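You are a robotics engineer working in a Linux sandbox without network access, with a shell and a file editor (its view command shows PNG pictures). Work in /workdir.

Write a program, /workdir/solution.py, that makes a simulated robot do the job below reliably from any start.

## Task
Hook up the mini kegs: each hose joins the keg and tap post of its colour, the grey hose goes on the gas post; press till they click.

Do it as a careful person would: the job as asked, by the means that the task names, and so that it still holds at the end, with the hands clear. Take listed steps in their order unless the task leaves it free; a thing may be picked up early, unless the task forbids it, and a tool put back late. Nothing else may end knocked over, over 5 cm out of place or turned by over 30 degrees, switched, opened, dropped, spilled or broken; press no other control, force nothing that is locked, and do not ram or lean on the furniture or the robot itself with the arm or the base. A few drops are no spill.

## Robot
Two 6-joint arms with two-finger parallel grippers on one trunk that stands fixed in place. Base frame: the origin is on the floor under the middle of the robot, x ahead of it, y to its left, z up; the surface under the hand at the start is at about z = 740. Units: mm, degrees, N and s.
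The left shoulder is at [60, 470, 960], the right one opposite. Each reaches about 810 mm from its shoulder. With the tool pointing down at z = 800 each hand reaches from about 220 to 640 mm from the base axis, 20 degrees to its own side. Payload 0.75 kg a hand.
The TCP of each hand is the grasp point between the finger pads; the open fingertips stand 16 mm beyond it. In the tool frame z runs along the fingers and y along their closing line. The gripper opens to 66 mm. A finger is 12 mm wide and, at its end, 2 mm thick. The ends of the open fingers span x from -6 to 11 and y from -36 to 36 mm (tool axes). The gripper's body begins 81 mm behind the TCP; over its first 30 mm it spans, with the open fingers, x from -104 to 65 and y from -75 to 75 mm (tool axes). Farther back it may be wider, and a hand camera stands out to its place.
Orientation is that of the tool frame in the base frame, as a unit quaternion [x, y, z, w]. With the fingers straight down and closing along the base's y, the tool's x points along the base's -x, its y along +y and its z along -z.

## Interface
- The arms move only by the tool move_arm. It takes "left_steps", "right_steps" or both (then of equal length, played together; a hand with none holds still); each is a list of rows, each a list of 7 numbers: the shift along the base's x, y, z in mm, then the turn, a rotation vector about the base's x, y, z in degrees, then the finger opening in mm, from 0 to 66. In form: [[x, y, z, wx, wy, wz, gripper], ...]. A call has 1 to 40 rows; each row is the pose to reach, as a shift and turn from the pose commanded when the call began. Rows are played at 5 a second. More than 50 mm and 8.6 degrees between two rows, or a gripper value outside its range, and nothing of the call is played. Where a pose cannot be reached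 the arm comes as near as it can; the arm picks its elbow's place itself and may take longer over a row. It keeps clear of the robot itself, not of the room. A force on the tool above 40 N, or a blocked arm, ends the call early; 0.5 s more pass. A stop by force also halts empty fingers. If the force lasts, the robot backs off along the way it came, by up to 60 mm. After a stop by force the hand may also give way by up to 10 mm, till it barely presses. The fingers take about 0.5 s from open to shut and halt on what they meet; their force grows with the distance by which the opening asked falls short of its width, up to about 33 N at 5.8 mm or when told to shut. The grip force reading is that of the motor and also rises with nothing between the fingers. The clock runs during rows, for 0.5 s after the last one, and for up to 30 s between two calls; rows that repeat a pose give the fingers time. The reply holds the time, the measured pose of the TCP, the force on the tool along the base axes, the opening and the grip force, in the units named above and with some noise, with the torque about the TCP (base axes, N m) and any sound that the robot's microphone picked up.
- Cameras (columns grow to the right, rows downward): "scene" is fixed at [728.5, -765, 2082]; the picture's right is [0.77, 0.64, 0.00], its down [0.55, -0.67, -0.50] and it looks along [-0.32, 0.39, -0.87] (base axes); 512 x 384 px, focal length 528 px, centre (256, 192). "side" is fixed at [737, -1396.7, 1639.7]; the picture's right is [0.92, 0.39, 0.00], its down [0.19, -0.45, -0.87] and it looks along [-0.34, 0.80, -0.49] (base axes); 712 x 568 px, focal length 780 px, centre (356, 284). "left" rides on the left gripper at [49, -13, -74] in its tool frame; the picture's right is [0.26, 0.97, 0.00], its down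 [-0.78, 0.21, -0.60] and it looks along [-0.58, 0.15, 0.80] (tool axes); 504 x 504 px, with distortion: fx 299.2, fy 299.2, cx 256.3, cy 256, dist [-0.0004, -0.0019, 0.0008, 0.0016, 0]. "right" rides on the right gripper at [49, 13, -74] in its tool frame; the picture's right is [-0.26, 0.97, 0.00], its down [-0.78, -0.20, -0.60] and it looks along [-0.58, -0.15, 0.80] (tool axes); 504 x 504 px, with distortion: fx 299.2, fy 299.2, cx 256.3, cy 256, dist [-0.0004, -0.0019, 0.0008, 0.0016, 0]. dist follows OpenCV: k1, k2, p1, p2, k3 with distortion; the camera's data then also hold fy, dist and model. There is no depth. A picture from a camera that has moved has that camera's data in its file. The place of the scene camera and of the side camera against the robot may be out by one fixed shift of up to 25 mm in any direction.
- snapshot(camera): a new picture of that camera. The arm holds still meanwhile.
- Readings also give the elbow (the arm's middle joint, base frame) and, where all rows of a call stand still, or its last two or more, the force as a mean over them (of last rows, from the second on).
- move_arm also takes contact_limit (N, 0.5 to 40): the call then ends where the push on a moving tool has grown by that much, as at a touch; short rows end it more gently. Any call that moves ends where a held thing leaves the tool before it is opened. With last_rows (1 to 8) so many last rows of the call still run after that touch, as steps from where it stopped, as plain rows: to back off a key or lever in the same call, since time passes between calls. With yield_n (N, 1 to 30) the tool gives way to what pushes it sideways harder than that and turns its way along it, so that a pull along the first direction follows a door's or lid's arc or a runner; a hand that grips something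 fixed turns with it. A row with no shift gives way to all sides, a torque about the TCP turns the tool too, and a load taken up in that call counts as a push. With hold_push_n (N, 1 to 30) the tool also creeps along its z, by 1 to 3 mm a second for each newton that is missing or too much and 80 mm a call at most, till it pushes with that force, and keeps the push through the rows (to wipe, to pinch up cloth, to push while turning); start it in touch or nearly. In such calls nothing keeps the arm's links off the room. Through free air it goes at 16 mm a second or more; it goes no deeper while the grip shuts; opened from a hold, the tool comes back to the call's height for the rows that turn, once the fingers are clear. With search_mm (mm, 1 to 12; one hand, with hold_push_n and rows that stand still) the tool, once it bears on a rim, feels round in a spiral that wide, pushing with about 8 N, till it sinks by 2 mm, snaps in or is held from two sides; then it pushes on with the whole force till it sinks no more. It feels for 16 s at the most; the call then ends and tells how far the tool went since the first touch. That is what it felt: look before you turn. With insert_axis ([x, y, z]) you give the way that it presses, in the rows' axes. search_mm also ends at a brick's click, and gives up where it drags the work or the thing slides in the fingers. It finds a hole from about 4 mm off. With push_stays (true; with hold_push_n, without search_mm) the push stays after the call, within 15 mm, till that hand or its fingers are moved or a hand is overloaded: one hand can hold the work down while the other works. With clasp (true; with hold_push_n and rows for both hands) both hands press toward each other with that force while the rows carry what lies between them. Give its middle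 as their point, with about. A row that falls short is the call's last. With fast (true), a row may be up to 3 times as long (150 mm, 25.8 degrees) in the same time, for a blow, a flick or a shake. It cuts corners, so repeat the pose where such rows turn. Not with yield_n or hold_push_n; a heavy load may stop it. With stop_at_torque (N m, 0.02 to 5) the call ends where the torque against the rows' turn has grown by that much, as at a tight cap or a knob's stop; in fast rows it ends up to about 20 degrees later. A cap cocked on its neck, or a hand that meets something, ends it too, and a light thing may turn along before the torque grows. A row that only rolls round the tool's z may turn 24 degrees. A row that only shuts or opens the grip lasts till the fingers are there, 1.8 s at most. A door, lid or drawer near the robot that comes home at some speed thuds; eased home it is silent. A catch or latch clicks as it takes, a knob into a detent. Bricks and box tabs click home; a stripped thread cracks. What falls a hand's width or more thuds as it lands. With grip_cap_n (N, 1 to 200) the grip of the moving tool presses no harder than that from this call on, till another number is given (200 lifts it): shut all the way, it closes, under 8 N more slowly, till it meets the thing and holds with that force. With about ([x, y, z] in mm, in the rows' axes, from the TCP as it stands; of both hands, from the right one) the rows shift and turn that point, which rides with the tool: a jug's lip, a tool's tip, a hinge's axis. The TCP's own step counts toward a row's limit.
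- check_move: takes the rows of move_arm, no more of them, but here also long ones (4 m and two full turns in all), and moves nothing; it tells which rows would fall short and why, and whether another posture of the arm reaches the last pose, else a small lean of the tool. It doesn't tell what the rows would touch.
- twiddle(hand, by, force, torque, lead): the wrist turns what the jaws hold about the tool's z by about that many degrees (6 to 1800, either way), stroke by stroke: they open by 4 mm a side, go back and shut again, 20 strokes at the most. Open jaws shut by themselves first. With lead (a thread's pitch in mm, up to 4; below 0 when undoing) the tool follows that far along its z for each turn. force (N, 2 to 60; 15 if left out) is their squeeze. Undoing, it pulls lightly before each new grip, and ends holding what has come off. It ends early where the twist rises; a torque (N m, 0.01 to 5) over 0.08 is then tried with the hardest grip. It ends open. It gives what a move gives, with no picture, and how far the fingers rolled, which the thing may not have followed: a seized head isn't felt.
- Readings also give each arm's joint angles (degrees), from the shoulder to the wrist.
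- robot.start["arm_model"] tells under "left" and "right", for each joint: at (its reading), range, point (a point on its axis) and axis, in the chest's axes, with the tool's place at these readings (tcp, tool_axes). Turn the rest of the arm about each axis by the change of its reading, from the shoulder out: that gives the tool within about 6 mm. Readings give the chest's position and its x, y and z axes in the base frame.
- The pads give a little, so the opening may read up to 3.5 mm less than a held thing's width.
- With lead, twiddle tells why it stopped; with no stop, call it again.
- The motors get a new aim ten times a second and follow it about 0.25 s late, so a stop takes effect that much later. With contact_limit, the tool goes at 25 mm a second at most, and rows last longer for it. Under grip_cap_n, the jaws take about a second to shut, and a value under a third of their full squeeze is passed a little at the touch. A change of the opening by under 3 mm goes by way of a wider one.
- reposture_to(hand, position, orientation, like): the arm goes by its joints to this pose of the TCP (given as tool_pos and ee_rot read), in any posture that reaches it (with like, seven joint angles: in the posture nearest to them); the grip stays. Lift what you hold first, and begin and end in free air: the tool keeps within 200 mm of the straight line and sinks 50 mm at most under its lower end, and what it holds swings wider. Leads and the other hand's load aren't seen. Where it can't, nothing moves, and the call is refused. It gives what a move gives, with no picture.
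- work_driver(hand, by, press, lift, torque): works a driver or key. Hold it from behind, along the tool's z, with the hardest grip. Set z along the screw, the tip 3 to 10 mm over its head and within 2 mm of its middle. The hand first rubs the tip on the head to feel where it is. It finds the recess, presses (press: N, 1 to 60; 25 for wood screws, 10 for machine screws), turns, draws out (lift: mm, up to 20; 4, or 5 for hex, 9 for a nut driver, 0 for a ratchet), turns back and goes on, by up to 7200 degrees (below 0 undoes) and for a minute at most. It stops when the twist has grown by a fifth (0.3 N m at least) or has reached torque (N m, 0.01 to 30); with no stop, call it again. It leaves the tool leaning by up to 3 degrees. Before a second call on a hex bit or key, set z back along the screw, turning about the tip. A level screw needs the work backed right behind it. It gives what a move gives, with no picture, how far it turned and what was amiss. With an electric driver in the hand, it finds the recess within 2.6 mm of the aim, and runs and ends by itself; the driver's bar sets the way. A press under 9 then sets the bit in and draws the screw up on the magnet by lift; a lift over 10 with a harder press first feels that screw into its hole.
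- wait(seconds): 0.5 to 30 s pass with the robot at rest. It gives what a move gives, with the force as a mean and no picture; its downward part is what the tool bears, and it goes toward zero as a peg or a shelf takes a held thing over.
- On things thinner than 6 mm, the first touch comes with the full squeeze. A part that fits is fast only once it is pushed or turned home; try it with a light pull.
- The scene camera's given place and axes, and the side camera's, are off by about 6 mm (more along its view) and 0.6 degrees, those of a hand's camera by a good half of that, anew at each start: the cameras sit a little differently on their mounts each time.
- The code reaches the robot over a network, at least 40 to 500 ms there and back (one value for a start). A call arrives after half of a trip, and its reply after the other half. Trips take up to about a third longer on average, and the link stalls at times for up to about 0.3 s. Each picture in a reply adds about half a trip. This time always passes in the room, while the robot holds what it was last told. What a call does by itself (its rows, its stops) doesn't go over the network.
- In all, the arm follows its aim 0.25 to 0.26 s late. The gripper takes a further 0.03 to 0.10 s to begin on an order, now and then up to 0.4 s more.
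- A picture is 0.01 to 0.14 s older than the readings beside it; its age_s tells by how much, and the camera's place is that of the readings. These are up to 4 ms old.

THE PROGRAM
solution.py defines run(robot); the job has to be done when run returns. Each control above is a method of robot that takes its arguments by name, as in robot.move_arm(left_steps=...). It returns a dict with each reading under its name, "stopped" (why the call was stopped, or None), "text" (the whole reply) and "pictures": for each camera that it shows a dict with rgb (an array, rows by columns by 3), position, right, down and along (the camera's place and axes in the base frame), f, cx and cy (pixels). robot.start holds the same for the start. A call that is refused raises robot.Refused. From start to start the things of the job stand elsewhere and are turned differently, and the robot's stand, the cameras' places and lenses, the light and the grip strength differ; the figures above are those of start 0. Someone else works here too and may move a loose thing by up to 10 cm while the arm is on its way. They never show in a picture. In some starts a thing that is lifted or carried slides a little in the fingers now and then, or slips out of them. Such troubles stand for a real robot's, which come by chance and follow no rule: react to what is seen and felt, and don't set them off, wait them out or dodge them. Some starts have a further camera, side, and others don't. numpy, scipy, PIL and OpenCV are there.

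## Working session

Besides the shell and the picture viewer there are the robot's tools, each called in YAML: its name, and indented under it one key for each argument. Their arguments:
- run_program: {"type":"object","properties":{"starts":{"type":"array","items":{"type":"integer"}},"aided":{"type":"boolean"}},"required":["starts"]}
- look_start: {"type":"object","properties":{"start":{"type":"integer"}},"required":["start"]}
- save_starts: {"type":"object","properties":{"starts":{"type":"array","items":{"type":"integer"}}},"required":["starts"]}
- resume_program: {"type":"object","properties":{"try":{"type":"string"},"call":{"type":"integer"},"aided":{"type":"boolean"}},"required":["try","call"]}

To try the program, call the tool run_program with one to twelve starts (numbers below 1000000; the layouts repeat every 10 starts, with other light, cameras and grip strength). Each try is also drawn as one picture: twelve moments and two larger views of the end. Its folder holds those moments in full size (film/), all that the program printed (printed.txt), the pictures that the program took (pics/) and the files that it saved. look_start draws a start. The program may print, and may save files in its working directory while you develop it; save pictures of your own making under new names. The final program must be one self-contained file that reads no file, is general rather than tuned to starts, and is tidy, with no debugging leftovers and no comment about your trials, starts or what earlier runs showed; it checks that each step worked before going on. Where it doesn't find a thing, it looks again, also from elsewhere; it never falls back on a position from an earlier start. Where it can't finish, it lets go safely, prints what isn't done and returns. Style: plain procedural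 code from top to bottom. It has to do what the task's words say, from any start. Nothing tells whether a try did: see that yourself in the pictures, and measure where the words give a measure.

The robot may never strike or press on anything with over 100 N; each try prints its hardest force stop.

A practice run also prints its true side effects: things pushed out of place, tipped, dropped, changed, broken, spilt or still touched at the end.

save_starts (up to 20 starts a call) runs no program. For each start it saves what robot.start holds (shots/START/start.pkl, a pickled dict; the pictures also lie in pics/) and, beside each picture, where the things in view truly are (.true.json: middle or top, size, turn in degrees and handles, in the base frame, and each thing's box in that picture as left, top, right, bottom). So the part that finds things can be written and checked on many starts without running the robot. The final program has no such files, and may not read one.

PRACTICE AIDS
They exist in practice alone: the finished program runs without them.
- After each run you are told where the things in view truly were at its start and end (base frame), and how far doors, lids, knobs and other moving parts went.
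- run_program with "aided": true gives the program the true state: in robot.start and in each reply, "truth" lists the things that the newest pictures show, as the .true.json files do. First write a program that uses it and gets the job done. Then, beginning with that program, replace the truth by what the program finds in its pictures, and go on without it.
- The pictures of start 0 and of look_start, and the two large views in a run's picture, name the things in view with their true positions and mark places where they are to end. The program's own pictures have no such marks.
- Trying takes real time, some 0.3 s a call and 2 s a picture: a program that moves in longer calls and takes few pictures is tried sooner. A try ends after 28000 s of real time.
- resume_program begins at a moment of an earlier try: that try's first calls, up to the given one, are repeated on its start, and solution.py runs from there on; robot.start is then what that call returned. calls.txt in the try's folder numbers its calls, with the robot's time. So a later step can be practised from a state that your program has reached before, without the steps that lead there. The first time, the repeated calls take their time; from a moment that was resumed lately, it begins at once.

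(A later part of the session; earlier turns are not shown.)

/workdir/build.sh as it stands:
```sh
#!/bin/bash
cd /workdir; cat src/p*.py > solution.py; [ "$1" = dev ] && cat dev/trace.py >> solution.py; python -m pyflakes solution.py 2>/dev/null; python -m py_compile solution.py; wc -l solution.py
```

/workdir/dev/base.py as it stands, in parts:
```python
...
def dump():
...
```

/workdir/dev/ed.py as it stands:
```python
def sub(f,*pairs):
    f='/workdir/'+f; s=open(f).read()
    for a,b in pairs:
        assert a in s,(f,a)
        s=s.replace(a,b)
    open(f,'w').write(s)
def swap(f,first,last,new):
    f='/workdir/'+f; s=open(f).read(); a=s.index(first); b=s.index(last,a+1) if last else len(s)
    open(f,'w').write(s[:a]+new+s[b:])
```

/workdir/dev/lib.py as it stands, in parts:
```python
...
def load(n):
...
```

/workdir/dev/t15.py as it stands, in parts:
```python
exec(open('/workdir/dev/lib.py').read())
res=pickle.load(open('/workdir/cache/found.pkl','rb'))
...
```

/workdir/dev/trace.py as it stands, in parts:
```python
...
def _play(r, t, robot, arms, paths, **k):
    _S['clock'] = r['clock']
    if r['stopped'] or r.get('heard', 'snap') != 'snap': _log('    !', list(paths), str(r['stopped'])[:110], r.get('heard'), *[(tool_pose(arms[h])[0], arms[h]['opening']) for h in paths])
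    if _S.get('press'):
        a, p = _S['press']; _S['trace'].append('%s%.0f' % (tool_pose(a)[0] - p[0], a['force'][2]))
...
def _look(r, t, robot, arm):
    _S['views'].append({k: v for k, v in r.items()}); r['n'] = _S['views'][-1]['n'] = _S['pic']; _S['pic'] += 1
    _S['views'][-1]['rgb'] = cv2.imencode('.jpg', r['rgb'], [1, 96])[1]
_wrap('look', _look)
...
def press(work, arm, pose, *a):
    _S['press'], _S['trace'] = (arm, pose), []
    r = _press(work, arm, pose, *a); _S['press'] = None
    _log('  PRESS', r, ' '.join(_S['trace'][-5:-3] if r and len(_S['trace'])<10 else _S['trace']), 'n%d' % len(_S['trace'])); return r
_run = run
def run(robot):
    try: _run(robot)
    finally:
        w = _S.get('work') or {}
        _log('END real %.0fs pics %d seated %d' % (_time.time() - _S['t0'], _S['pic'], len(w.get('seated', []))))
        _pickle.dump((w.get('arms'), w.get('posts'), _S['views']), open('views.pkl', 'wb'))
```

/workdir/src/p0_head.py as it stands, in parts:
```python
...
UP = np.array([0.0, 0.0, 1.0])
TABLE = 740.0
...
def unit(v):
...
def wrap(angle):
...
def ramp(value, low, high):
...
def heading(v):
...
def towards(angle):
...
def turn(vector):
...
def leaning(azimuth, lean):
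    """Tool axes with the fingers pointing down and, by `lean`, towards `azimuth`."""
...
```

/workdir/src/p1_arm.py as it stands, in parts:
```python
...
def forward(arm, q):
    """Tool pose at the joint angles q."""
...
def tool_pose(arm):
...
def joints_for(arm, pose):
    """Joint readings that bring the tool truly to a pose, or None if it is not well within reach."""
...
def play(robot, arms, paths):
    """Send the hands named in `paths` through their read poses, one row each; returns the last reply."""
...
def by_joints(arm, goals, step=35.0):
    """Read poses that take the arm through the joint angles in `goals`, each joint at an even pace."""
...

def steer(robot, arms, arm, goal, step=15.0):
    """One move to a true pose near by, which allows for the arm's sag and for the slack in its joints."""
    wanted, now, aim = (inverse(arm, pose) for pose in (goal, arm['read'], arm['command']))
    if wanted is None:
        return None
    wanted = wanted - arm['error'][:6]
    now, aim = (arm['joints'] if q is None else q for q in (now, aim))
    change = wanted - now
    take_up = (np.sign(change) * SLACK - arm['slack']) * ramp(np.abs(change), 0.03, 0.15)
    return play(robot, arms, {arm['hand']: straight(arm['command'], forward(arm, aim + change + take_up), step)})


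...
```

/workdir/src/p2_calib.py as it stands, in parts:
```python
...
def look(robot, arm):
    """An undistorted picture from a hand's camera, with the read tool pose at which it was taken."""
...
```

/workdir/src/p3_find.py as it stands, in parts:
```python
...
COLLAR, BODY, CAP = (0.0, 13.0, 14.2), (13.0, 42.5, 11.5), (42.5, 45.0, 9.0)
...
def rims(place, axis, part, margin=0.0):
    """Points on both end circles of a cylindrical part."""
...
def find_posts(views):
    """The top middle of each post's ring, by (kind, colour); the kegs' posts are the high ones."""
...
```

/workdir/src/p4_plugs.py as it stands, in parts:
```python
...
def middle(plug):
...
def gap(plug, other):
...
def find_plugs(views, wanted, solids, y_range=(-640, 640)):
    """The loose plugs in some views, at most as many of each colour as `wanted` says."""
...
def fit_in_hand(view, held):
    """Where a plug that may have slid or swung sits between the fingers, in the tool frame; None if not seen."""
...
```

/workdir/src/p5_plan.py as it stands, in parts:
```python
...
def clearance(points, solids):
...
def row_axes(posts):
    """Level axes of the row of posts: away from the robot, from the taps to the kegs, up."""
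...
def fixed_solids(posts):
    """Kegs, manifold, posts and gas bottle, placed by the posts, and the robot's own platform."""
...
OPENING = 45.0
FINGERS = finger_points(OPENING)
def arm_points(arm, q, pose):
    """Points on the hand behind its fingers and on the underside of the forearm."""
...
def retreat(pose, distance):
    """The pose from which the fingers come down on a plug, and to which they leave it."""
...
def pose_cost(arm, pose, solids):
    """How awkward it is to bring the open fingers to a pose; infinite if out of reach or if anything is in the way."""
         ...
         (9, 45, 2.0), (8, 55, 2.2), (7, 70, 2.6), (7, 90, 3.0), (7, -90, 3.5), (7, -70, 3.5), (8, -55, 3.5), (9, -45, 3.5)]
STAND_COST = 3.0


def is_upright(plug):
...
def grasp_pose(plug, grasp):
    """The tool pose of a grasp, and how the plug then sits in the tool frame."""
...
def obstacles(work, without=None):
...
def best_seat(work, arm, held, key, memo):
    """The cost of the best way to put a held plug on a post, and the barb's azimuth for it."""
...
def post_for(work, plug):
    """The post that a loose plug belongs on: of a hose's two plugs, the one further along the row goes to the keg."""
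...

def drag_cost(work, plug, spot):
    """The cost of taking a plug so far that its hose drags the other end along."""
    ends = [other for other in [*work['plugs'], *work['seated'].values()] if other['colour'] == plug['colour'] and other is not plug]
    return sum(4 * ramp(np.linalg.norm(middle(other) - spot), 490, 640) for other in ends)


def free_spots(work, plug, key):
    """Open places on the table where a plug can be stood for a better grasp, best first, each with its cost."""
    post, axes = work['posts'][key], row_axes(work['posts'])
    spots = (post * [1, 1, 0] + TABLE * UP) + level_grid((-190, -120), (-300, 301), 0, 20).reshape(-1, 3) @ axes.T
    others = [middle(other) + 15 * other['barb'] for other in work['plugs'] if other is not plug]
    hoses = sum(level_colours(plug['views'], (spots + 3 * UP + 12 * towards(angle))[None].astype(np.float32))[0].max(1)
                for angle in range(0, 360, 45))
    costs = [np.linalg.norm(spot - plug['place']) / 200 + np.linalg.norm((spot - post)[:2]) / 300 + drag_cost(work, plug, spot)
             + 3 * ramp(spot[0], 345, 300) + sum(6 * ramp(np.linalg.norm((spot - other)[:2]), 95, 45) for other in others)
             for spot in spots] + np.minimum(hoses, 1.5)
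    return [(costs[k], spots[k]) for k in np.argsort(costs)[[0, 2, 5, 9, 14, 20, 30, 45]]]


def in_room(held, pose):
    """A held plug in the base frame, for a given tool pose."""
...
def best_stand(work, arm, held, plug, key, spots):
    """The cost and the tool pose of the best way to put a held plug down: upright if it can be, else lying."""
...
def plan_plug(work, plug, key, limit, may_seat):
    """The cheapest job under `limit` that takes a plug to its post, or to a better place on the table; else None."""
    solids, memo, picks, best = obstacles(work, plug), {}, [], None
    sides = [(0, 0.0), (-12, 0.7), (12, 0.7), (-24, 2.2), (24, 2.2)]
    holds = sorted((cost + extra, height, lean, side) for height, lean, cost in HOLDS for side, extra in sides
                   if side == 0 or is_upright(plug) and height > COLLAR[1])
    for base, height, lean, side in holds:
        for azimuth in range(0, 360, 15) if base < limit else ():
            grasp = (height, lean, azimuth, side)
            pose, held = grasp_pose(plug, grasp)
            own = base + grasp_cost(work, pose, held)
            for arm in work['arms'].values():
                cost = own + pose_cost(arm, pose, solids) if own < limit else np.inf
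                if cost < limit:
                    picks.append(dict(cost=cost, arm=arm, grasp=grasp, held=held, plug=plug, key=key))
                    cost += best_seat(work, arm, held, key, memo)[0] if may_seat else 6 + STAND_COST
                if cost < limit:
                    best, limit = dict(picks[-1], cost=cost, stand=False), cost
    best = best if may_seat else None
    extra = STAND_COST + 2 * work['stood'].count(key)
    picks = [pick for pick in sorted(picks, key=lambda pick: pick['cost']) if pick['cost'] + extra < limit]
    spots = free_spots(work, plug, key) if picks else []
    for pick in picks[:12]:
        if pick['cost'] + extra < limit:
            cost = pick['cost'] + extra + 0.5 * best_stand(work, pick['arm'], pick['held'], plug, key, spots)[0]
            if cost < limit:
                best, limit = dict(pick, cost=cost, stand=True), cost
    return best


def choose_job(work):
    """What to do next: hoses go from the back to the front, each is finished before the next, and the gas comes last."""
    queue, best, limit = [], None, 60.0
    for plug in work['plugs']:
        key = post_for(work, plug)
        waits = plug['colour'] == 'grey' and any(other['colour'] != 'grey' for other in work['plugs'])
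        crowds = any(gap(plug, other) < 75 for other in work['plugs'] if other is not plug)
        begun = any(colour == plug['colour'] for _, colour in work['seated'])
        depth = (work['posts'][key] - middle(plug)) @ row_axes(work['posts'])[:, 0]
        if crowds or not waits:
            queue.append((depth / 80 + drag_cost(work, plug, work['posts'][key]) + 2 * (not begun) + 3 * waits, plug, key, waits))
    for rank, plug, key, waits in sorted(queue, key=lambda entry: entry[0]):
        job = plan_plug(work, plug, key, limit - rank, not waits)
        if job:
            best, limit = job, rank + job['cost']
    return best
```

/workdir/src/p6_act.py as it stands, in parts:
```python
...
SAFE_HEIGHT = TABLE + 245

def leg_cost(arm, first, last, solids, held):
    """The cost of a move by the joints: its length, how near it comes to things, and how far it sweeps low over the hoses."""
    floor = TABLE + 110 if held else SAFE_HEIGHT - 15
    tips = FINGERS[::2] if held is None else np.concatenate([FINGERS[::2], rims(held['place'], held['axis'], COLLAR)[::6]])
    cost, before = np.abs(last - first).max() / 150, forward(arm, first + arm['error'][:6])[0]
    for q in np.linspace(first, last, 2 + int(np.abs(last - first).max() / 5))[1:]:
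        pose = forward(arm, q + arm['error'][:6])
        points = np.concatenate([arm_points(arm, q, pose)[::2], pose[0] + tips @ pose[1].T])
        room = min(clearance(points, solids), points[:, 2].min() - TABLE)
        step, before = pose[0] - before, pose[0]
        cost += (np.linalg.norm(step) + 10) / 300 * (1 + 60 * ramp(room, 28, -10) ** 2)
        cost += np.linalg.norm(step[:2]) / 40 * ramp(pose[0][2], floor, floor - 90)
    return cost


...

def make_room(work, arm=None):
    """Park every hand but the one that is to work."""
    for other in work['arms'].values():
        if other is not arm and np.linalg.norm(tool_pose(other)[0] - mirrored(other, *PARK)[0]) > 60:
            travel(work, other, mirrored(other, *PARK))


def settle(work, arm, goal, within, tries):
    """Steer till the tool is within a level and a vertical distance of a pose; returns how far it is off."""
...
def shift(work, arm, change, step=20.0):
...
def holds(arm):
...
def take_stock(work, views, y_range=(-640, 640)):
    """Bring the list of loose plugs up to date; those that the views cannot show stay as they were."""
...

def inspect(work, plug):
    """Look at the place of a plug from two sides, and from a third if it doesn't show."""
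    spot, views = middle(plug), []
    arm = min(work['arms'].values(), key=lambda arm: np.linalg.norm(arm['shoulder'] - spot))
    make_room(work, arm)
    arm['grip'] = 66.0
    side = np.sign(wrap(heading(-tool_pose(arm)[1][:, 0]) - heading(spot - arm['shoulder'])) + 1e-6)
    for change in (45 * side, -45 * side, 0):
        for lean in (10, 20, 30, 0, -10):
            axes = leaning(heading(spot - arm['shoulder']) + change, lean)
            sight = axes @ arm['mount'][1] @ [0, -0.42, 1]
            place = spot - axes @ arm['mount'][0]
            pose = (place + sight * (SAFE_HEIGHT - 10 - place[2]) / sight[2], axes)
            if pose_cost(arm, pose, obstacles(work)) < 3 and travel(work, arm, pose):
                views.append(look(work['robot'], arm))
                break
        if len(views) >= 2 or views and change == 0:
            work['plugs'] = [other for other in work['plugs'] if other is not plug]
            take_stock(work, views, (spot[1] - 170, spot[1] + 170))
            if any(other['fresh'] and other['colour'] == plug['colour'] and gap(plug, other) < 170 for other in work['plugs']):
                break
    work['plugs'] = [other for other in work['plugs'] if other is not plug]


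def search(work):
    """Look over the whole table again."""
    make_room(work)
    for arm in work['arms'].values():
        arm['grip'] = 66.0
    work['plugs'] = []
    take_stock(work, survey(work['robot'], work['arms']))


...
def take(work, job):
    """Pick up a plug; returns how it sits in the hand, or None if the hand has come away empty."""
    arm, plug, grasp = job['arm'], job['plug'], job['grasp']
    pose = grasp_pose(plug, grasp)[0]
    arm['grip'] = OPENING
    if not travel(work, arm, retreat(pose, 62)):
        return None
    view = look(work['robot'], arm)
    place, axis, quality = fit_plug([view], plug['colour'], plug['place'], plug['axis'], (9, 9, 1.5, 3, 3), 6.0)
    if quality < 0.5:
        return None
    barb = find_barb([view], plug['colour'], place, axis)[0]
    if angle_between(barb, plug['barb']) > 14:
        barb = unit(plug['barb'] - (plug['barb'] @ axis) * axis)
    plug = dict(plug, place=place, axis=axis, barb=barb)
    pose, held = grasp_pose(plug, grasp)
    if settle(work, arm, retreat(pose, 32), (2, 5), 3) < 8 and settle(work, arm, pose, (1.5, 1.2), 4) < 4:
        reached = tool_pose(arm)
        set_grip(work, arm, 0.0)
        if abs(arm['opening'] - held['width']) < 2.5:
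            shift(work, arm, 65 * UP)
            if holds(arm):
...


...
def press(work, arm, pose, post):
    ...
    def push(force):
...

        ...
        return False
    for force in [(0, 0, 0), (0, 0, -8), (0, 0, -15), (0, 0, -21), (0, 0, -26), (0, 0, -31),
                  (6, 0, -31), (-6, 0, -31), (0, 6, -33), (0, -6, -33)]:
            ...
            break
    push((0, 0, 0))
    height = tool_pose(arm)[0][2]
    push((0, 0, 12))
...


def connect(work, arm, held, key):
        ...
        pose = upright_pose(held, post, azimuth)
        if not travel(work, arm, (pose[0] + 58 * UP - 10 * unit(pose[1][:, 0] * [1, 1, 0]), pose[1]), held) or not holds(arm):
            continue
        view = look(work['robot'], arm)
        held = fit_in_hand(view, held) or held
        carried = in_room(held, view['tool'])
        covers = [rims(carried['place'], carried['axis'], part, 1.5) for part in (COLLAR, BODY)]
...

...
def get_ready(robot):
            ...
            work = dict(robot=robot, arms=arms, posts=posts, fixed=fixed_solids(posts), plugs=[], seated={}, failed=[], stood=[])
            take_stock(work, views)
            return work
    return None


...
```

View /workdir/v/a.png

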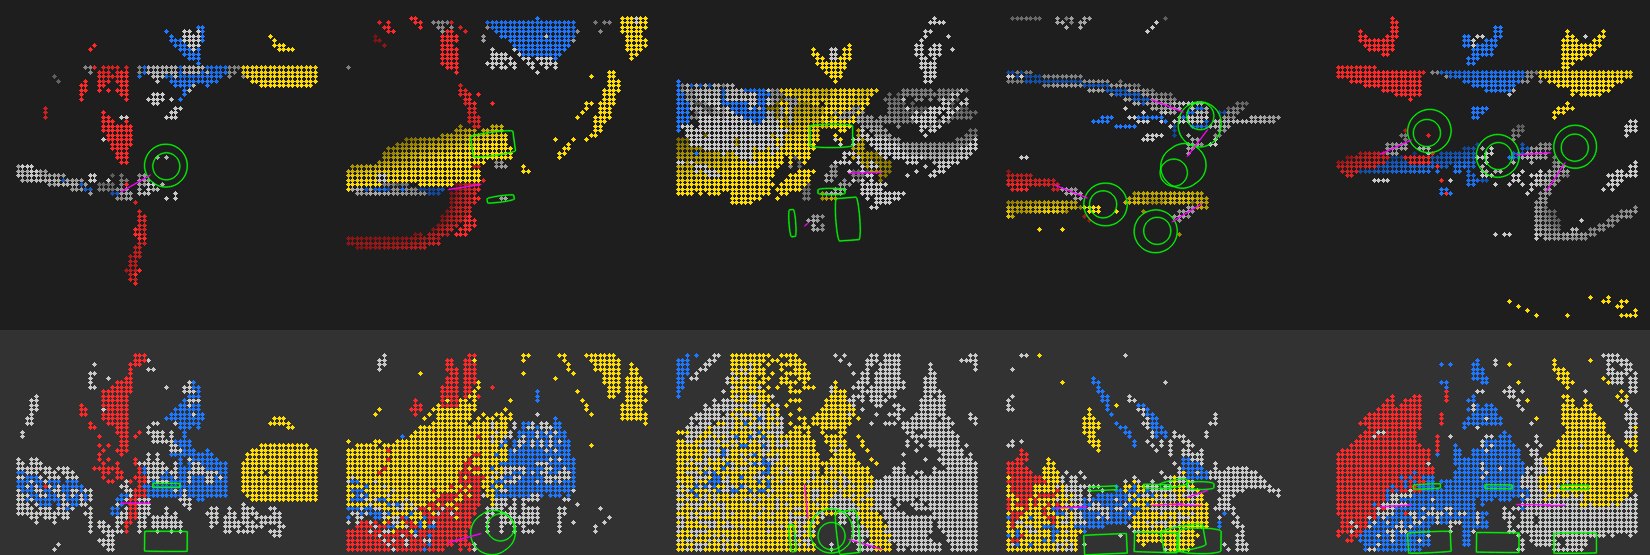

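```bash
cd /workdir && cp -r src src_v2 && cat > /tmp/e.py <<'E'
import sys; sys.path.insert(0,'/workdir/dev')
from ed import *
P='src/p5_plan.py'
swap(P,"def drag_cost(","def free_spots(",'''def other_ends(work, plug):
    """The middle of the plug at the other end of a plug's hose, in a list that is empty if there is none."""
    return [middle(other) for other in [*work['plugs'], *work['seated'].values()]
            if other['colour'] == plug['colour'] and other is not plug]


def drag_cost(work, plug, spot):
    """The cost of taking a plug so far that its hose drags the other end along."""
    return sum(4 * ramp(np.linalg.norm(end - spot), 470, 620) for end in other_ends(work, plug))


def cover_cost(work, plug, spot):
    """The cost of another plug's standing at a spot which this plug's hose may sweep or cover on the way to its post."""
    post = work['posts'][post_for(work, plug)]
    end = (other_ends(work, plug) or [post])[0]
    slack = HOSE_LENGTH - np.linalg.norm(end - post) if any(colour == plug['colour'] for _, colour in work['seated']) else 0
    swept = np.array([middle(plug), post, end], np.float32)[:, :2].copy()
    return 3 * ramp(cv2.pointPolygonTest(swept, (float(spot[0]), float(spot[1])), True) + 0.2 * slack, -50, -10)


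''')
sub(P,("STAND_COST = 3.0\n","STAND_COST = 3.0\nHOSE_LENGTH = 595.0\n"),
("""    others = [middle(other) + 15 * other['barb'] for other in work['plugs'] if other is not plug]
""","""    others = [other for other in work['plugs'] if other is not plug]
"""),
("""             + 3 * ramp(spot[0], 345, 300) + sum(6 * ramp(np.linalg.norm((spot - other)[:2]), 95, 45) for other in others)
""","""             + sum(6 * ramp(np.linalg.norm((middle(other) + 15 * other['barb'] - spot)[:2]), 95, 45) for other in others)
             + sum(cover_cost(work, other, spot) for other in others if plug['colour'] == 'grey') + 3 * ramp(spot[0], 345, 300)
"""))
swap(P,"def choose_job(",None,'''def choose_job(work):
    """What to do next: the plug whose hose disturbs the others least. The gas comes last, but may be set aside early."""
    queue, best, limit = [], None, 60.0
    for plug in work['plugs']:
        key, others = post_for(work, plug), [other for other in work['plugs'] if other['colour'] != plug['colour']]
        if plug['colour'] != 'grey' or not others:
            depth = (work['posts'][key] - middle(plug)) @ row_axes(work['posts'])[:, 0]
            covering = sum(cover_cost(work, plug, middle(other)) for other in others)
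            queue.append((covering + drag_cost(work, plug, work['posts'][key]) + depth / 150, plug, key, True))
        elif any(gap(plug, other) < 75 or cover_cost(work, other, middle(plug)) > 1 for other in others):
            queue.append((-3.0, plug, key, False))
    for rank, plug, key, may_seat in sorted(queue, key=lambda entry: entry[0]):
        job = plan_plug(work, plug, key, limit - rank, may_seat)
        if job:
            best, limit = job, rank + job['cost']
    return best

''')
sub(P,("if may_seat else 6 + STAND_COST","if may_seat else 2 + STAND_COST"))
A='src/p6_act.py'
swap(A,"def leg_cost(","def make_room(",'''def leg_cost(arm, first, last, solids, held, ends):
    """The cost of a move by the joints: its length, and how far it nears things, sweeps low or stretches a held hose."""
    floor = TABLE + 110 if held else SAFE_HEIGHT - 15
    tips = FINGERS[::2] if held is None else np.concatenate([FINGERS[::2], rims(held['place'], held['axis'], COLLAR)[::6]])
    cost, stretch, before = np.abs(last - first).max() / 150, 0.0, forward(arm, first + arm['error'][:6])[0]
    for q in np.linspace(first, last, 2 + int(np.abs(last - first).max() / 5))[1:]:
        pose = forward(arm, q + arm['error'][:6])
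        points = np.concatenate([arm_points(arm, q, pose)[::2], pose[0] + tips @ pose[1].T])
        room = min(clearance(points, solids), points[:, 2].min() - TABLE)
        step, before = pose[0] - before, pose[0]
        cost += (np.linalg.norm(step) + 10) / 300 * (1 + 60 * ramp(room, 28, -10) ** 2) + 5 * (room < 0)
        cost += np.linalg.norm(step[:2]) / 40 * ramp(pose[0][2], floor, floor - 90)
        for end in ends:
            stretch = max(stretch, np.linalg.norm(pose[0] + 35 * pose[1] @ held['barb'] - end))
    return cost + 4 * ramp(stretch, 500, 700)


def lifted(arm, pose, height):
    """Joints for a pose raised to a height, and drawn in as far as the arm needs for that."""
    inward = unit((arm['shoulder'] - pose[0]) * [1, 1, 0])
    for back in range(0, 200, 30):
        q = joints_for(arm, (pose[0] + max(height - pose[0][2], 0) * UP + back * inward, pose[1]))
        if q is not None:
            return q
    return None


def travel(work, arm, goal, held=None):
    """Take a hand to a true pose by the clearest of a few ways; tells whether it got there."""
    if np.linalg.norm(arm['command'][0] - arm['read'][0]) > 30:
        arm['command'] = arm['read']
    here, last = tool_pose(arm), joints_for(arm, goal)
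    if last is None:
        return False
    solids, ends, ahead = obstacles(work), other_ends(work, held) if held else [], row_axes(work['posts'])[:, 0]

    def cost(first, last):
        return leg_cost(arm, first, last, solids, held, ends)

    def stops(pose):
        low = pose[0][2] + 45 if held else SAFE_HEIGHT
        front = (pose[0] - ahead * np.clip(pose[0][0] - 330, 0, 80), pose[1])
        ways = [(pose, low), (pose, SAFE_HEIGHT + 65), (front, pose[0][2] if held else low), (front, SAFE_HEIGHT + 65)]
        return [q for way in ways if (q := lifted(arm, *way)) is not None]

    outs = [(0.0, [])] + [(0.3 + cost(arm['joints'], q), [q]) for q in stops(here)]
    ins = [(0.0, [])] + [(0.3 + cost(q, last), [q]) for q in stops(goal)]
    best = (np.inf, [])
    for known, out, into in sorted([(a + b, out, into) for a, out in outs for b, into in ins], key=lambda way: way[0]):
        if known < best[0]:
            best = min(best, (known + cost((out or [arm['joints']])[0], (into or [last])[0]), out + into), key=lambda way: way[0])
    reply = play(work['robot'], work['arms'], {arm['hand']: by_joints(arm, best[1] + [last], 25.0 if held else 36.0)})
    if reply['stopped'] and not (held and not holds(arm)):
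        shift(work, arm, 30 * unit(here[0] - tool_pose(arm)[0] + 10 * UP) + 30 * UP, 10.0)
    return not reply['stopped'] and np.linalg.norm(tool_pose(arm)[0] - goal[0]) < 35


''')
swap(A,"def inspect(","def search(",'''def view_from(work, arm, camera, spot):
    """A picture of a spot from a given place of the hand's camera; None if the hand cannot get there."""
    ways = []
    for change in range(-135, 136, 45):
        axes = leaning(heading(spot - arm['shoulder']) + change, 10)
        axes = turn(np.degrees(np.cross(unit(axes @ arm['mount'][1] @ [0, -0.42, 1]), unit(spot - camera)))) @ axes
        pose = (camera - axes @ arm['mount'][0], axes)
        cost = pose_cost(arm, pose, obstacles(work))
        if cost < 3:
            ways.append((cost + np.abs(joints_for(arm, pose) - arm['joints']).max() / 80 + 4 * (1 + axes[2, 2]), pose))
    if ways and travel(work, arm, min(ways, key=lambda way: way[0])[1]):
        return look(work['robot'], arm)
    return None


def views_around(work, spot):
    """Pictures of a spot from three sides, by the nearer hand."""
    arm = min(work['arms'].values(), key=lambda arm: np.linalg.norm(arm['shoulder'] - spot))
    make_room(work, arm)
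    arm['grip'] = 66.0
    front, row = max(spot[0] - 140, 235), max(place[0] for place in work['posts'].values())
    back, side = min(front + 190, max(row, spot[0] + 50) - 25), np.sign(tool_pose(arm)[0][1] - spot[1] + 1e-6)
    height, views = max(SAFE_HEIGHT + 65, spot[2] + 160), []
    for x, y in ((back, 120 * side), (front, 0), (back, -120 * side)):
        for share in (1.0, 0.7, 0.4):
            view = view_from(work, arm, np.array([spot[0] + share * (x - spot[0]), spot[1] + share * y, height]), spot)
            if view:
                views.append(view)
                break
    return views


def inspect(work, plug):
    """Take a close look at the place of a plug, and at the hoses around it."""
    spot = middle(plug)
    views = views_around(work, spot)
    work['plugs'] = [other for other in work['plugs'] if other is not plug]
    if views:
        take_stock(work, views, (spot[1] - 170, spot[1] + 170))


''')
swap(A,"    for force in [(0, 0, 0), (0, 0, -8)","    push((0, 0, 0))\n    height",'''    for force in (0, 8, 15, 21, 27, 33, 39, 45):
        stopped = push((0, 0, -force))['stopped']
        height = tool_pose(arm)[0][2] - pose[0][2]
        jammed = height < -9 or (height > 16 and force > 10) or stopped or not holds(arm)
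        if arm['clicked'] or jammed or np.linalg.norm(arm['force']) > 30:
            break
    for angle in range(0, 360, 90):
        if not arm['clicked'] and not jammed:
            jammed = push(5 * towards(angle) - force * UP)['stopped']
''')
sub(A,("""        if not travel(work, arm, (pose[0] + 58 * UP - 10 * unit(pose[1][:, 0] * [1, 1, 0]), pose[1]), held) or not holds(arm):
""","""        hover = (pose[0] + 58 * UP - 10 * unit(pose[1][:, 0] * [1, 1, 0]), pose[1])
        if not travel(work, arm, retreat(pose, 60) if joints_for(arm, hover) is None else hover, held) or not holds(arm):
"""),
("""        held = fit_in_hand(view, held) or held
        carried""","""        seen = fit_in_hand(view, held)
        if seen is None and held['width'] > 2 * BODY[2]:
            break
        held = seen or held
        carried"""),
("""    if settle(work, arm, retreat(pose, 32), (2, 5), 3) < 8 and settle(work, arm, pose, (1.5, 1.2), 4) < 4:
""","""    there = settle(work, arm, retreat(pose, 32), (2, 5), 3) < 8 and settle(work, arm, pose, (1.5, 1.2), 4) < 4
    if there and arm['opening'] < OPENING + 1.2:
"""),
("take_stock(work, views)\n            return work","take_stock(work, views)\n            for plug in work['plugs']:\n                plug['fresh'] = False\n            return work"))
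sub('src/p1_arm.py',("def steer(robot, arms, arm, goal, step=15.0)","def steer(robot, arms, arm, goal, step=10.0)"))
E
python /tmp/e.py && cat dev/t15.py
```

```text
exec(open('/workdir/dev/lib.py').read())
res=pickle.load(open('/workdir/cache/found.pkl','rb'))
for n in map(int,sys.argv[1:]):
    arms,views,truth=load(n); posts=res[n][1]
    work=dict(arms=arms,posts=posts,fixed=fixed_solids(posts),seated={},failed=[],stood=[])
    t=time.time()
    work['plugs']=find_plugs(views,dict(red=2,yellow=2,blue=2,grey=1),work['fixed'])
    tp=true_plugs(truth)
    errs=[min([(np.linalg.norm(middle(p)-x[1]),wrap(heading(p['barb'])-x[2])) for x in tp if x[0]==p['colour']]) for p in work['plugs']]
    print('start',n,round(time.time()-t,1),len(errs),np.abs(errs).max(0),'merit %.2f'%min(p['merit'] for p in work['plugs']))
    for step in range(12):
        t=time.time(); job=choose_job(work)
        if not work['plugs']: break
        if job is None: print('  STUCK',[(p['colour'],middle(p)) for p in work['plugs']]); break
        p=job['plug']; pose,held=grasp_pose(p,job['grasp']); key=job['key']
        s='  %.1fs %-17s %-5s %-18s cost %.1f'%(time.time()-t,' '.join(key),job['arm']['hand'],job['grasp'],job['cost'])
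        if job['stand']:
            c,spot,az=best_stand(work,job['arm'],held,p,key,free_spots(work,p,key))
            print(s,'STAND',p['place'][:2],'%.0f'%heading(p['barb']),'->',spot[:2],'%.0f'%wrap(az)); p.update(place=spot,axis=UP,barb=towards(az)); work['stood'].append(key)
        else:
            c,az=best_seat(work,job['arm'],held,key,{})
            print(s,'seat %.1f barb %.0f->%.0f drag %.1f'%(c,heading(p['barb']),wrap(az),drag_cost(work,p,posts[key])))
            work['plugs']=[q for q in work['plugs'] if q is not p]; work['seated'][key]=dict(p,place=posts[key],axis=UP,barb=towards(az))
```

```bash
cd /workdir && cat > dev/t15.py <<'E'
exec(open('/workdir/dev/lib.py').read())
import os
for n in map(int,sys.argv[1:]):
    arms,views,truth=load(n); f=f'cache/plugs{n}.pkl'
    if not os.path.exists(f):
        posts=find_posts(views); pl=find_plugs(views,dict(red=2,yellow=2,blue=2,grey=1),fixed_solids(posts))
        pickle.dump((posts,[dict(p,views=[k for k,v in enumerate(views) if any(v is w for w in p['views'])]) for p in pl]),open(f,'wb'))
    posts,pl=pickle.load(open(f,'rb'))
    work=dict(arms=arms,posts=posts,fixed=fixed_solids(posts),seated={},failed=[],stood=[],plugs=[dict(p,views=[views[k] for k in p['views']]) for p in pl])
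    out=[]; t=time.time()
    for step in range(12):
        if not work['plugs']: break
        job=choose_job(work)
        if job is None: out.append('STUCK'); break
        p=job['plug']; pose,held=grasp_pose(p,job['grasp']); key=job['key']
        s='%s%s/%s%.1f'%(key[1][0],key[0][0].upper(),job['arm']['hand'][0],job['cost'])
        if job['stand']:
            c,pose=best_stand(work,job['arm'],held,p,key,free_spots(work,p,key)); q=in_room(held,pose)
            out.append(s+' STAND(%d,%d)->(%d,%d)'%(*p['place'][:2],*q['place'][:2])); p.update(place=q['place'],axis=q['axis'],barb=q['barb']); work['stood'].append(key)
        else:
            c,az=best_seat(work,job['arm'],held,key,{})
            cov=sum(cover_cost(work,p,middle(o)) for o in work['plugs'] if o['colour']!=p['colour']); d=drag_cost(work,p,posts[key])
            out.append(s+' b%.0f'%wrap(az)+(' COV%.1f'%cov)*int(cov>.3)+(' DRAG%.1f'%d)*int(d>.5))
            work['plugs']=[q for q in work['plugs'] if q is not p]; work['seated'][key]=dict(p,place=posts[key],axis=UP,barb=towards(az))
    print(n,'%.0fs'%(time.time()-t),' | '.join(out))
E
(python dev/t15.py 0 1 2 3 4 > /tmp/a.txt 2>&1 & python dev/t15.py 5 6 7 8 9 > /tmp/b.txt 2>&1; wait); cat /tmp/a.txt /tmp/b.txt
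```

```text
0 6s gT/r5.5 STAND(341,-368)->(349,-462) | bT/r0.3 b150 | bK/l0.5 b-135 | rT/r0.3 b135 COV3.5 | yK/l0.6 b135 COV0.8 DRAG0.8 | yT/r0.3 b-180 | rK/l3.2 b15 | gT/r0.3 b-180
1 3s rK/l0.8 b165 | bK/l0.2 b-180 DRAG0.9 | bT/r0.0 b-180 | rT/r0.4 b-180 | yT/r0.3 b-180 DRAG2.0 | yK/l0.8 b-105 | gT/r0.4 b-180
2 8s gT/r3.6 STAND(400,-282)->(401,-339) | bT/r0.0 b-180 | bK/l1.0 b-180 | rK/l0.6 b150 COV0.9 | rT/r2.4 b-180 COV0.4 | yT/r0.3 b135 DRAG2.0 | yK/l0.8 b-120 | gT/r0.0 b-180
3 9s gT/r3.9 STAND(452,-308)->(399,-444) | yK/l1.0 b165 DRAG1.9 | bK/l0.5 b-180 COV3.0 DRAG0.9 | rK/l1.7 b-75 | rT/r0.5 b-180 COV3.0 | bT/r0.8 b-180 | yT/r0.3 b-180 | gT/r0.0 b-180
4 9s gT/r4.3 STAND(463,-391)->(407,-579) | bT/r0.0 b-180 COV3.0 | bK/l0.4 b-180 COV3.0 | rT/r0.1 b-180 COV3.0 | yT/r0.7 b135 | yK/r3.3 b120 | rK/r1.4 b-180 | gT/r0.0 b-180
5 7s yK/l0.8 b-180 DRAG1.9 | gT/r3.7 STAND(415,-393)->(399,-438) | rT/r0.4 b150 COV3.4 | yT/r0.3 b-180 COV3.0 | bK/l1.7 b-180 COV3.0 DRAG0.9 | bT/r0.9 b135 | rK/l2.5 b-105 | gT/r0.0 b-180
6 7s gT/r3.6 STAND(305,-247)->(371,-353) | bT/r0.3 b-180 COV3.0 | bK/l1.9 b-180 | rT/r0.8 b-135 | yK/l1.0 b-105 DRAG0.8 | yT/r0.1 b165 | rK/l1.4 b-90 | gT/r0.0 b-180
7 7s bK/l0.5 b-180 | bT/r0.7 b150 | rT/r0.3 b165 COV0.6 | yK/l1.0 b-180 COV3.0 | yT/r0.8 b135 | rK/l0.8 b135 | gT/r0.3 b-180
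8 6s bT/r0.2 b150 | bK/l2.6 b-180 | rT/r0.1 b-180 | yK/l0.7 b-180 | yT/r0.2 b135 | rK/l0.8 b135 | gT/r0.2 b-180
9 4s bT/r0.2 b-180 | bK/l1.2 b-90 | yK/l0.2 b-180 COV1.8 DRAG0.8 | gT/r3.5 STAND(452,-270)->(380,-341) | yT/r0.0 b-180 COV1.2 | rK/l0.8 b165 | rT/r0.5 b-135 | gT/r0.0 b-180
```

```bash
cd /workdir && cat > /tmp/e.py <<'E'
import sys; sys.path.insert(0,'/workdir/dev')
from ed import *
P='src/p5_plan.py'
swap(P,"def drag_cost(","def free_spots(",'''def drag_cost(ends, spot):
    """The cost of taking a plug so far that its hose drags the other end along."""
    return sum(4 * ramp(np.linalg.norm(end - spot), 470, 620) for end in ends)


def hose_ends(work, colour, loose):
    """Where the ends of a hose are while only these plugs are still loose."""
    ends = {key: place for key, place in work['posts'].items() if key[1] == colour}
    return ends | {post_for(work, plug): middle(plug) for plug in loose if plug['colour'] == colour}


def covering(work, plug, loose, spot):
    """How surely a plug's hose sweeps or covers a spot when the plug goes to its post, from 0 to 1."""
    key = post_for(work, plug)
    post, ends = work['posts'][key], hose_ends(work, plug['colour'], loose)
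    last = sum(other['colour'] == plug['colour'] for other in loose) == 1
    slack = HOSE_LENGTH - max(np.linalg.norm(end - post) for other, end in ends.items() if other != key) if last else 0
    swept = np.array([post, *ends.values()], np.float32)[:, :2].copy()
    return ramp(cv2.pointPolygonTest(swept, (float(spot[0]), float(spot[1])), True) + 0.2 * slack, -50, 0)


def order_costs(work, loose, memo):
    """For each loose plug, the least that the hoses disturb each other in all if it is the next to be connected."""
    state = tuple(map(id, loose))
    if state not in memo:
        memo[state] = []
        for plug in loose:
            key, others = post_for(work, plug), [other for other in loose if other['colour'] != plug['colour']]
            ends = [end for other, end in hose_ends(work, plug['colour'], loose).items() if other != key]
            hoses = [spot for colour in {other['colour'] for other in others}
                     for spot in np.linspace(*hose_ends(work, colour, loose).values(), 5)[1:4]]
            memo[state].append(sum(3 * covering(work, plug, loose, middle(other)) for other in others)
                               + sum(0.3 * covering(work, plug, loose, spot) for spot in hoses) + drag_cost(ends, work['posts'][key])
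                               + min(order_costs(work, [other for other in loose if other is not plug], memo), default=0))
    return memo[state]


def in_the_way(work, spot):
    """How surely one of the drink hoses will sweep or cover a spot."""
    loose = [plug for plug in work['plugs'] if plug['colour'] != 'grey']
    return max([covering(work, plug, state, spot) for plug in loose for state in (loose, [plug])], default=0)


''')
sub(P,("drag_cost(work, plug, spot)\n","drag_cost(other_ends(work, plug), spot)\n"),
("sum(cover_cost(work, other, spot) for other in others if plug['colour'] == 'grey') + 3","(6 * in_the_way(work, spot) if plug['colour'] == 'grey' else 0) + 3"))
swap(P,"    queue, best, limit = [], None, 60.0","    for rank, plug",'''    drinks = [plug for plug in work['plugs'] if plug['colour'] != 'grey']
    costs = order_costs(work, drinks, {})
    queue = [(2 * (cost - min(costs)), plug, True) for cost, plug in zip(costs, drinks)]
    for plug in work['plugs']:
        if plug['colour'] == 'grey' and not drinks:
            queue.append((0.0, plug, True))
        elif plug['colour'] == 'grey' and (in_the_way(work, middle(plug)) > 0.6 or min(gap(plug, other) for other in drinks) < 60):
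            queue.append((-7.0, plug, False))
    best, limit = None, 60.0
''')
sub(P,("    for rank, plug, key, may_seat in sorted","    for rank, plug, may_seat in sorted"),("plan_plug(work, plug, key, limit - rank, may_seat)","plan_plug(work, plug, post_for(work, plug), limit - rank, may_seat)"))
sub('dev/t15.py',("cov=sum(cover_cost(work,p,middle(o))","cov=sum(3*covering(work,p,work['plugs'],middle(o))"),("drag_cost(work,p,posts[key])","drag_cost(other_ends(work,p),posts[key])"))
E
python /tmp/e.py; (python dev/t15.py 0 1 2 3 4 > /tmp/a.txt 2>&1 & python dev/t15.py 5 6 7 8 9 > /tmp/b.txt 2>&1; wait); cat /tmp/a.txt /tmp/b.txt
```

```text
0 6s gT/r5.5 STAND(341,-368)->(349,-462) | bT/r0.3 b150 | bK/l0.5 b-135 | rT/r0.3 b135 COV2.8 | yK/l0.6 b135 COV0.6 DRAG0.8 | yT/r0.3 b-180 | rK/l3.2 b15 | gT/r0.3 b-180
1 4s bK/l0.2 b-180 COV0.6 DRAG0.9 | bT/r0.0 b-180 | rT/r0.4 b-180 | rK/l0.8 b165 | yT/r0.3 b-180 DRAG2.0 | yK/l0.8 b-105 | gT/r0.4 b-180
2 6s gT/r3.6 STAND(400,-282)->(401,-359) | bT/r0.0 b-180 | bK/l1.0 b-180 | rK/l0.6 b150 COV0.7 | rT/r2.4 b-180 COV0.5 | yT/r0.3 b135 DRAG2.0 | yK/l0.8 b-120 | gT/r0.0 b-180
3 6s gT/r3.9 STAND(452,-308)->(399,-444) | bK/l0.5 b-180 COV2.6 DRAG0.9 | bT/r0.6 b-180 COV3.0 | rK/l1.7 b-75 | rT/r0.5 b-180 | yT/r0.3 b-180 DRAG2.0 | yK/l1.0 b165 | gT/r0.0 b-180
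4 8s gT/r4.3 STAND(463,-391)->(407,-579) | yT/r0.7 b150 COV3.4 | yK/r3.3 b120 | bT/r0.0 b-180 | bK/l0.4 b-180 | rT/r0.1 b-180 | rK/r1.4 b-180 | gT/r0.0 b-180
5 9s gT/r3.7 STAND(415,-393)->(399,-458) | bK/l1.7 b-180 COV3.1 DRAG0.9 | bT/r0.4 b150 COV1.6 | rT/r0.5 b165 | yT/r0.3 b-180 DRAG1.9 | yK/l0.8 b-180 COV0.3 | rK/l2.5 b-105 | gT/r0.0 b-180
6 6s gT/r3.6 STAND(305,-247)->(371,-353) | bT/r0.3 b-180 COV2.8 | bK/l1.9 b-180 | rK/l1.4 b-90 | rT/r0.8 b-135 | yK/l1.0 b-105 DRAG0.8 | yT/r0.1 b165 | gT/r0.0 b-180
7 6s gT/r3.8 STAND(339,-399)->(376,-466) | bK/l0.5 b-180 | bT/r0.7 b150 | rK/l1.4 b135 | yK/l0.5 b165 | yT/r0.8 b135 | rT/r0.3 b165 | gT/r0.1 b-180
8 4s bT/r0.2 b150 | bK/l2.6 b-180 | rT/r0.1 b-180 | yK/l0.7 b-180 | yT/r0.2 b135 | rK/l0.8 b135 | gT/r0.2 b-180
9 6s gT/r3.5 STAND(452,-270)->(380,-341) | bT/r0.2 b-180 | bK/l1.2 b-90 | yK/l0.2 b-180 COV1.4 DRAG0.8 | yT/r0.0 b-180 COV1.0 | rK/l0.8 b165 | rT/r0.5 b-135 | gT/r0.0 b-180
```

```bash
cd /workdir && python - <<'E'
import sys; sys.path.insert(0,'/workdir/dev')
from ed import *
sub('dev/trace.py',("    _S['views'][-1]['rgb'] =","    _S['views'][-1]['truth'] = _S.get('truth'); _S['views'][-1]['clock'] = _S['clock']\n    _S['views'][-1]['rgb'] ="),
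("    try: _run(robot)","    try: _run(_Proxy(robot))"),
("_run = run\n","""class _Proxy:
    def __init__(s, r): s.r = r
    def __getattr__(s, n): return getattr(s.r, n)
    def snapshot(s, **k):
        r = s.r.snapshot(**k); _S['truth'] = r.get('truth'); return r
_run = run
"""),
("str(r['stopped'])[:110]","str(r['stopped']).replace('the force on the tool passed its limit at', '').replace('stopped in ', '').replace('; the commanded pose is now the measured one', '').split('(the read')[0]"),
("*[(tool_pose(arms[h])[0], arms[h]['opening']) for h in paths]","*['%s %s' % (tool_pose(arms[h])[0], arms[h]['opening']) for h in paths]"),
("' '.join(_S['trace'][-5:-3] if r and len(_S['trace'])<10 else _S['trace'])","' '.join(_S['trace'][-5:-3] if r else _S['trace'][:1] + _S['trace'][2:-2:2])"))
E
./build.sh dev
```

```text
1504 solution.py
```

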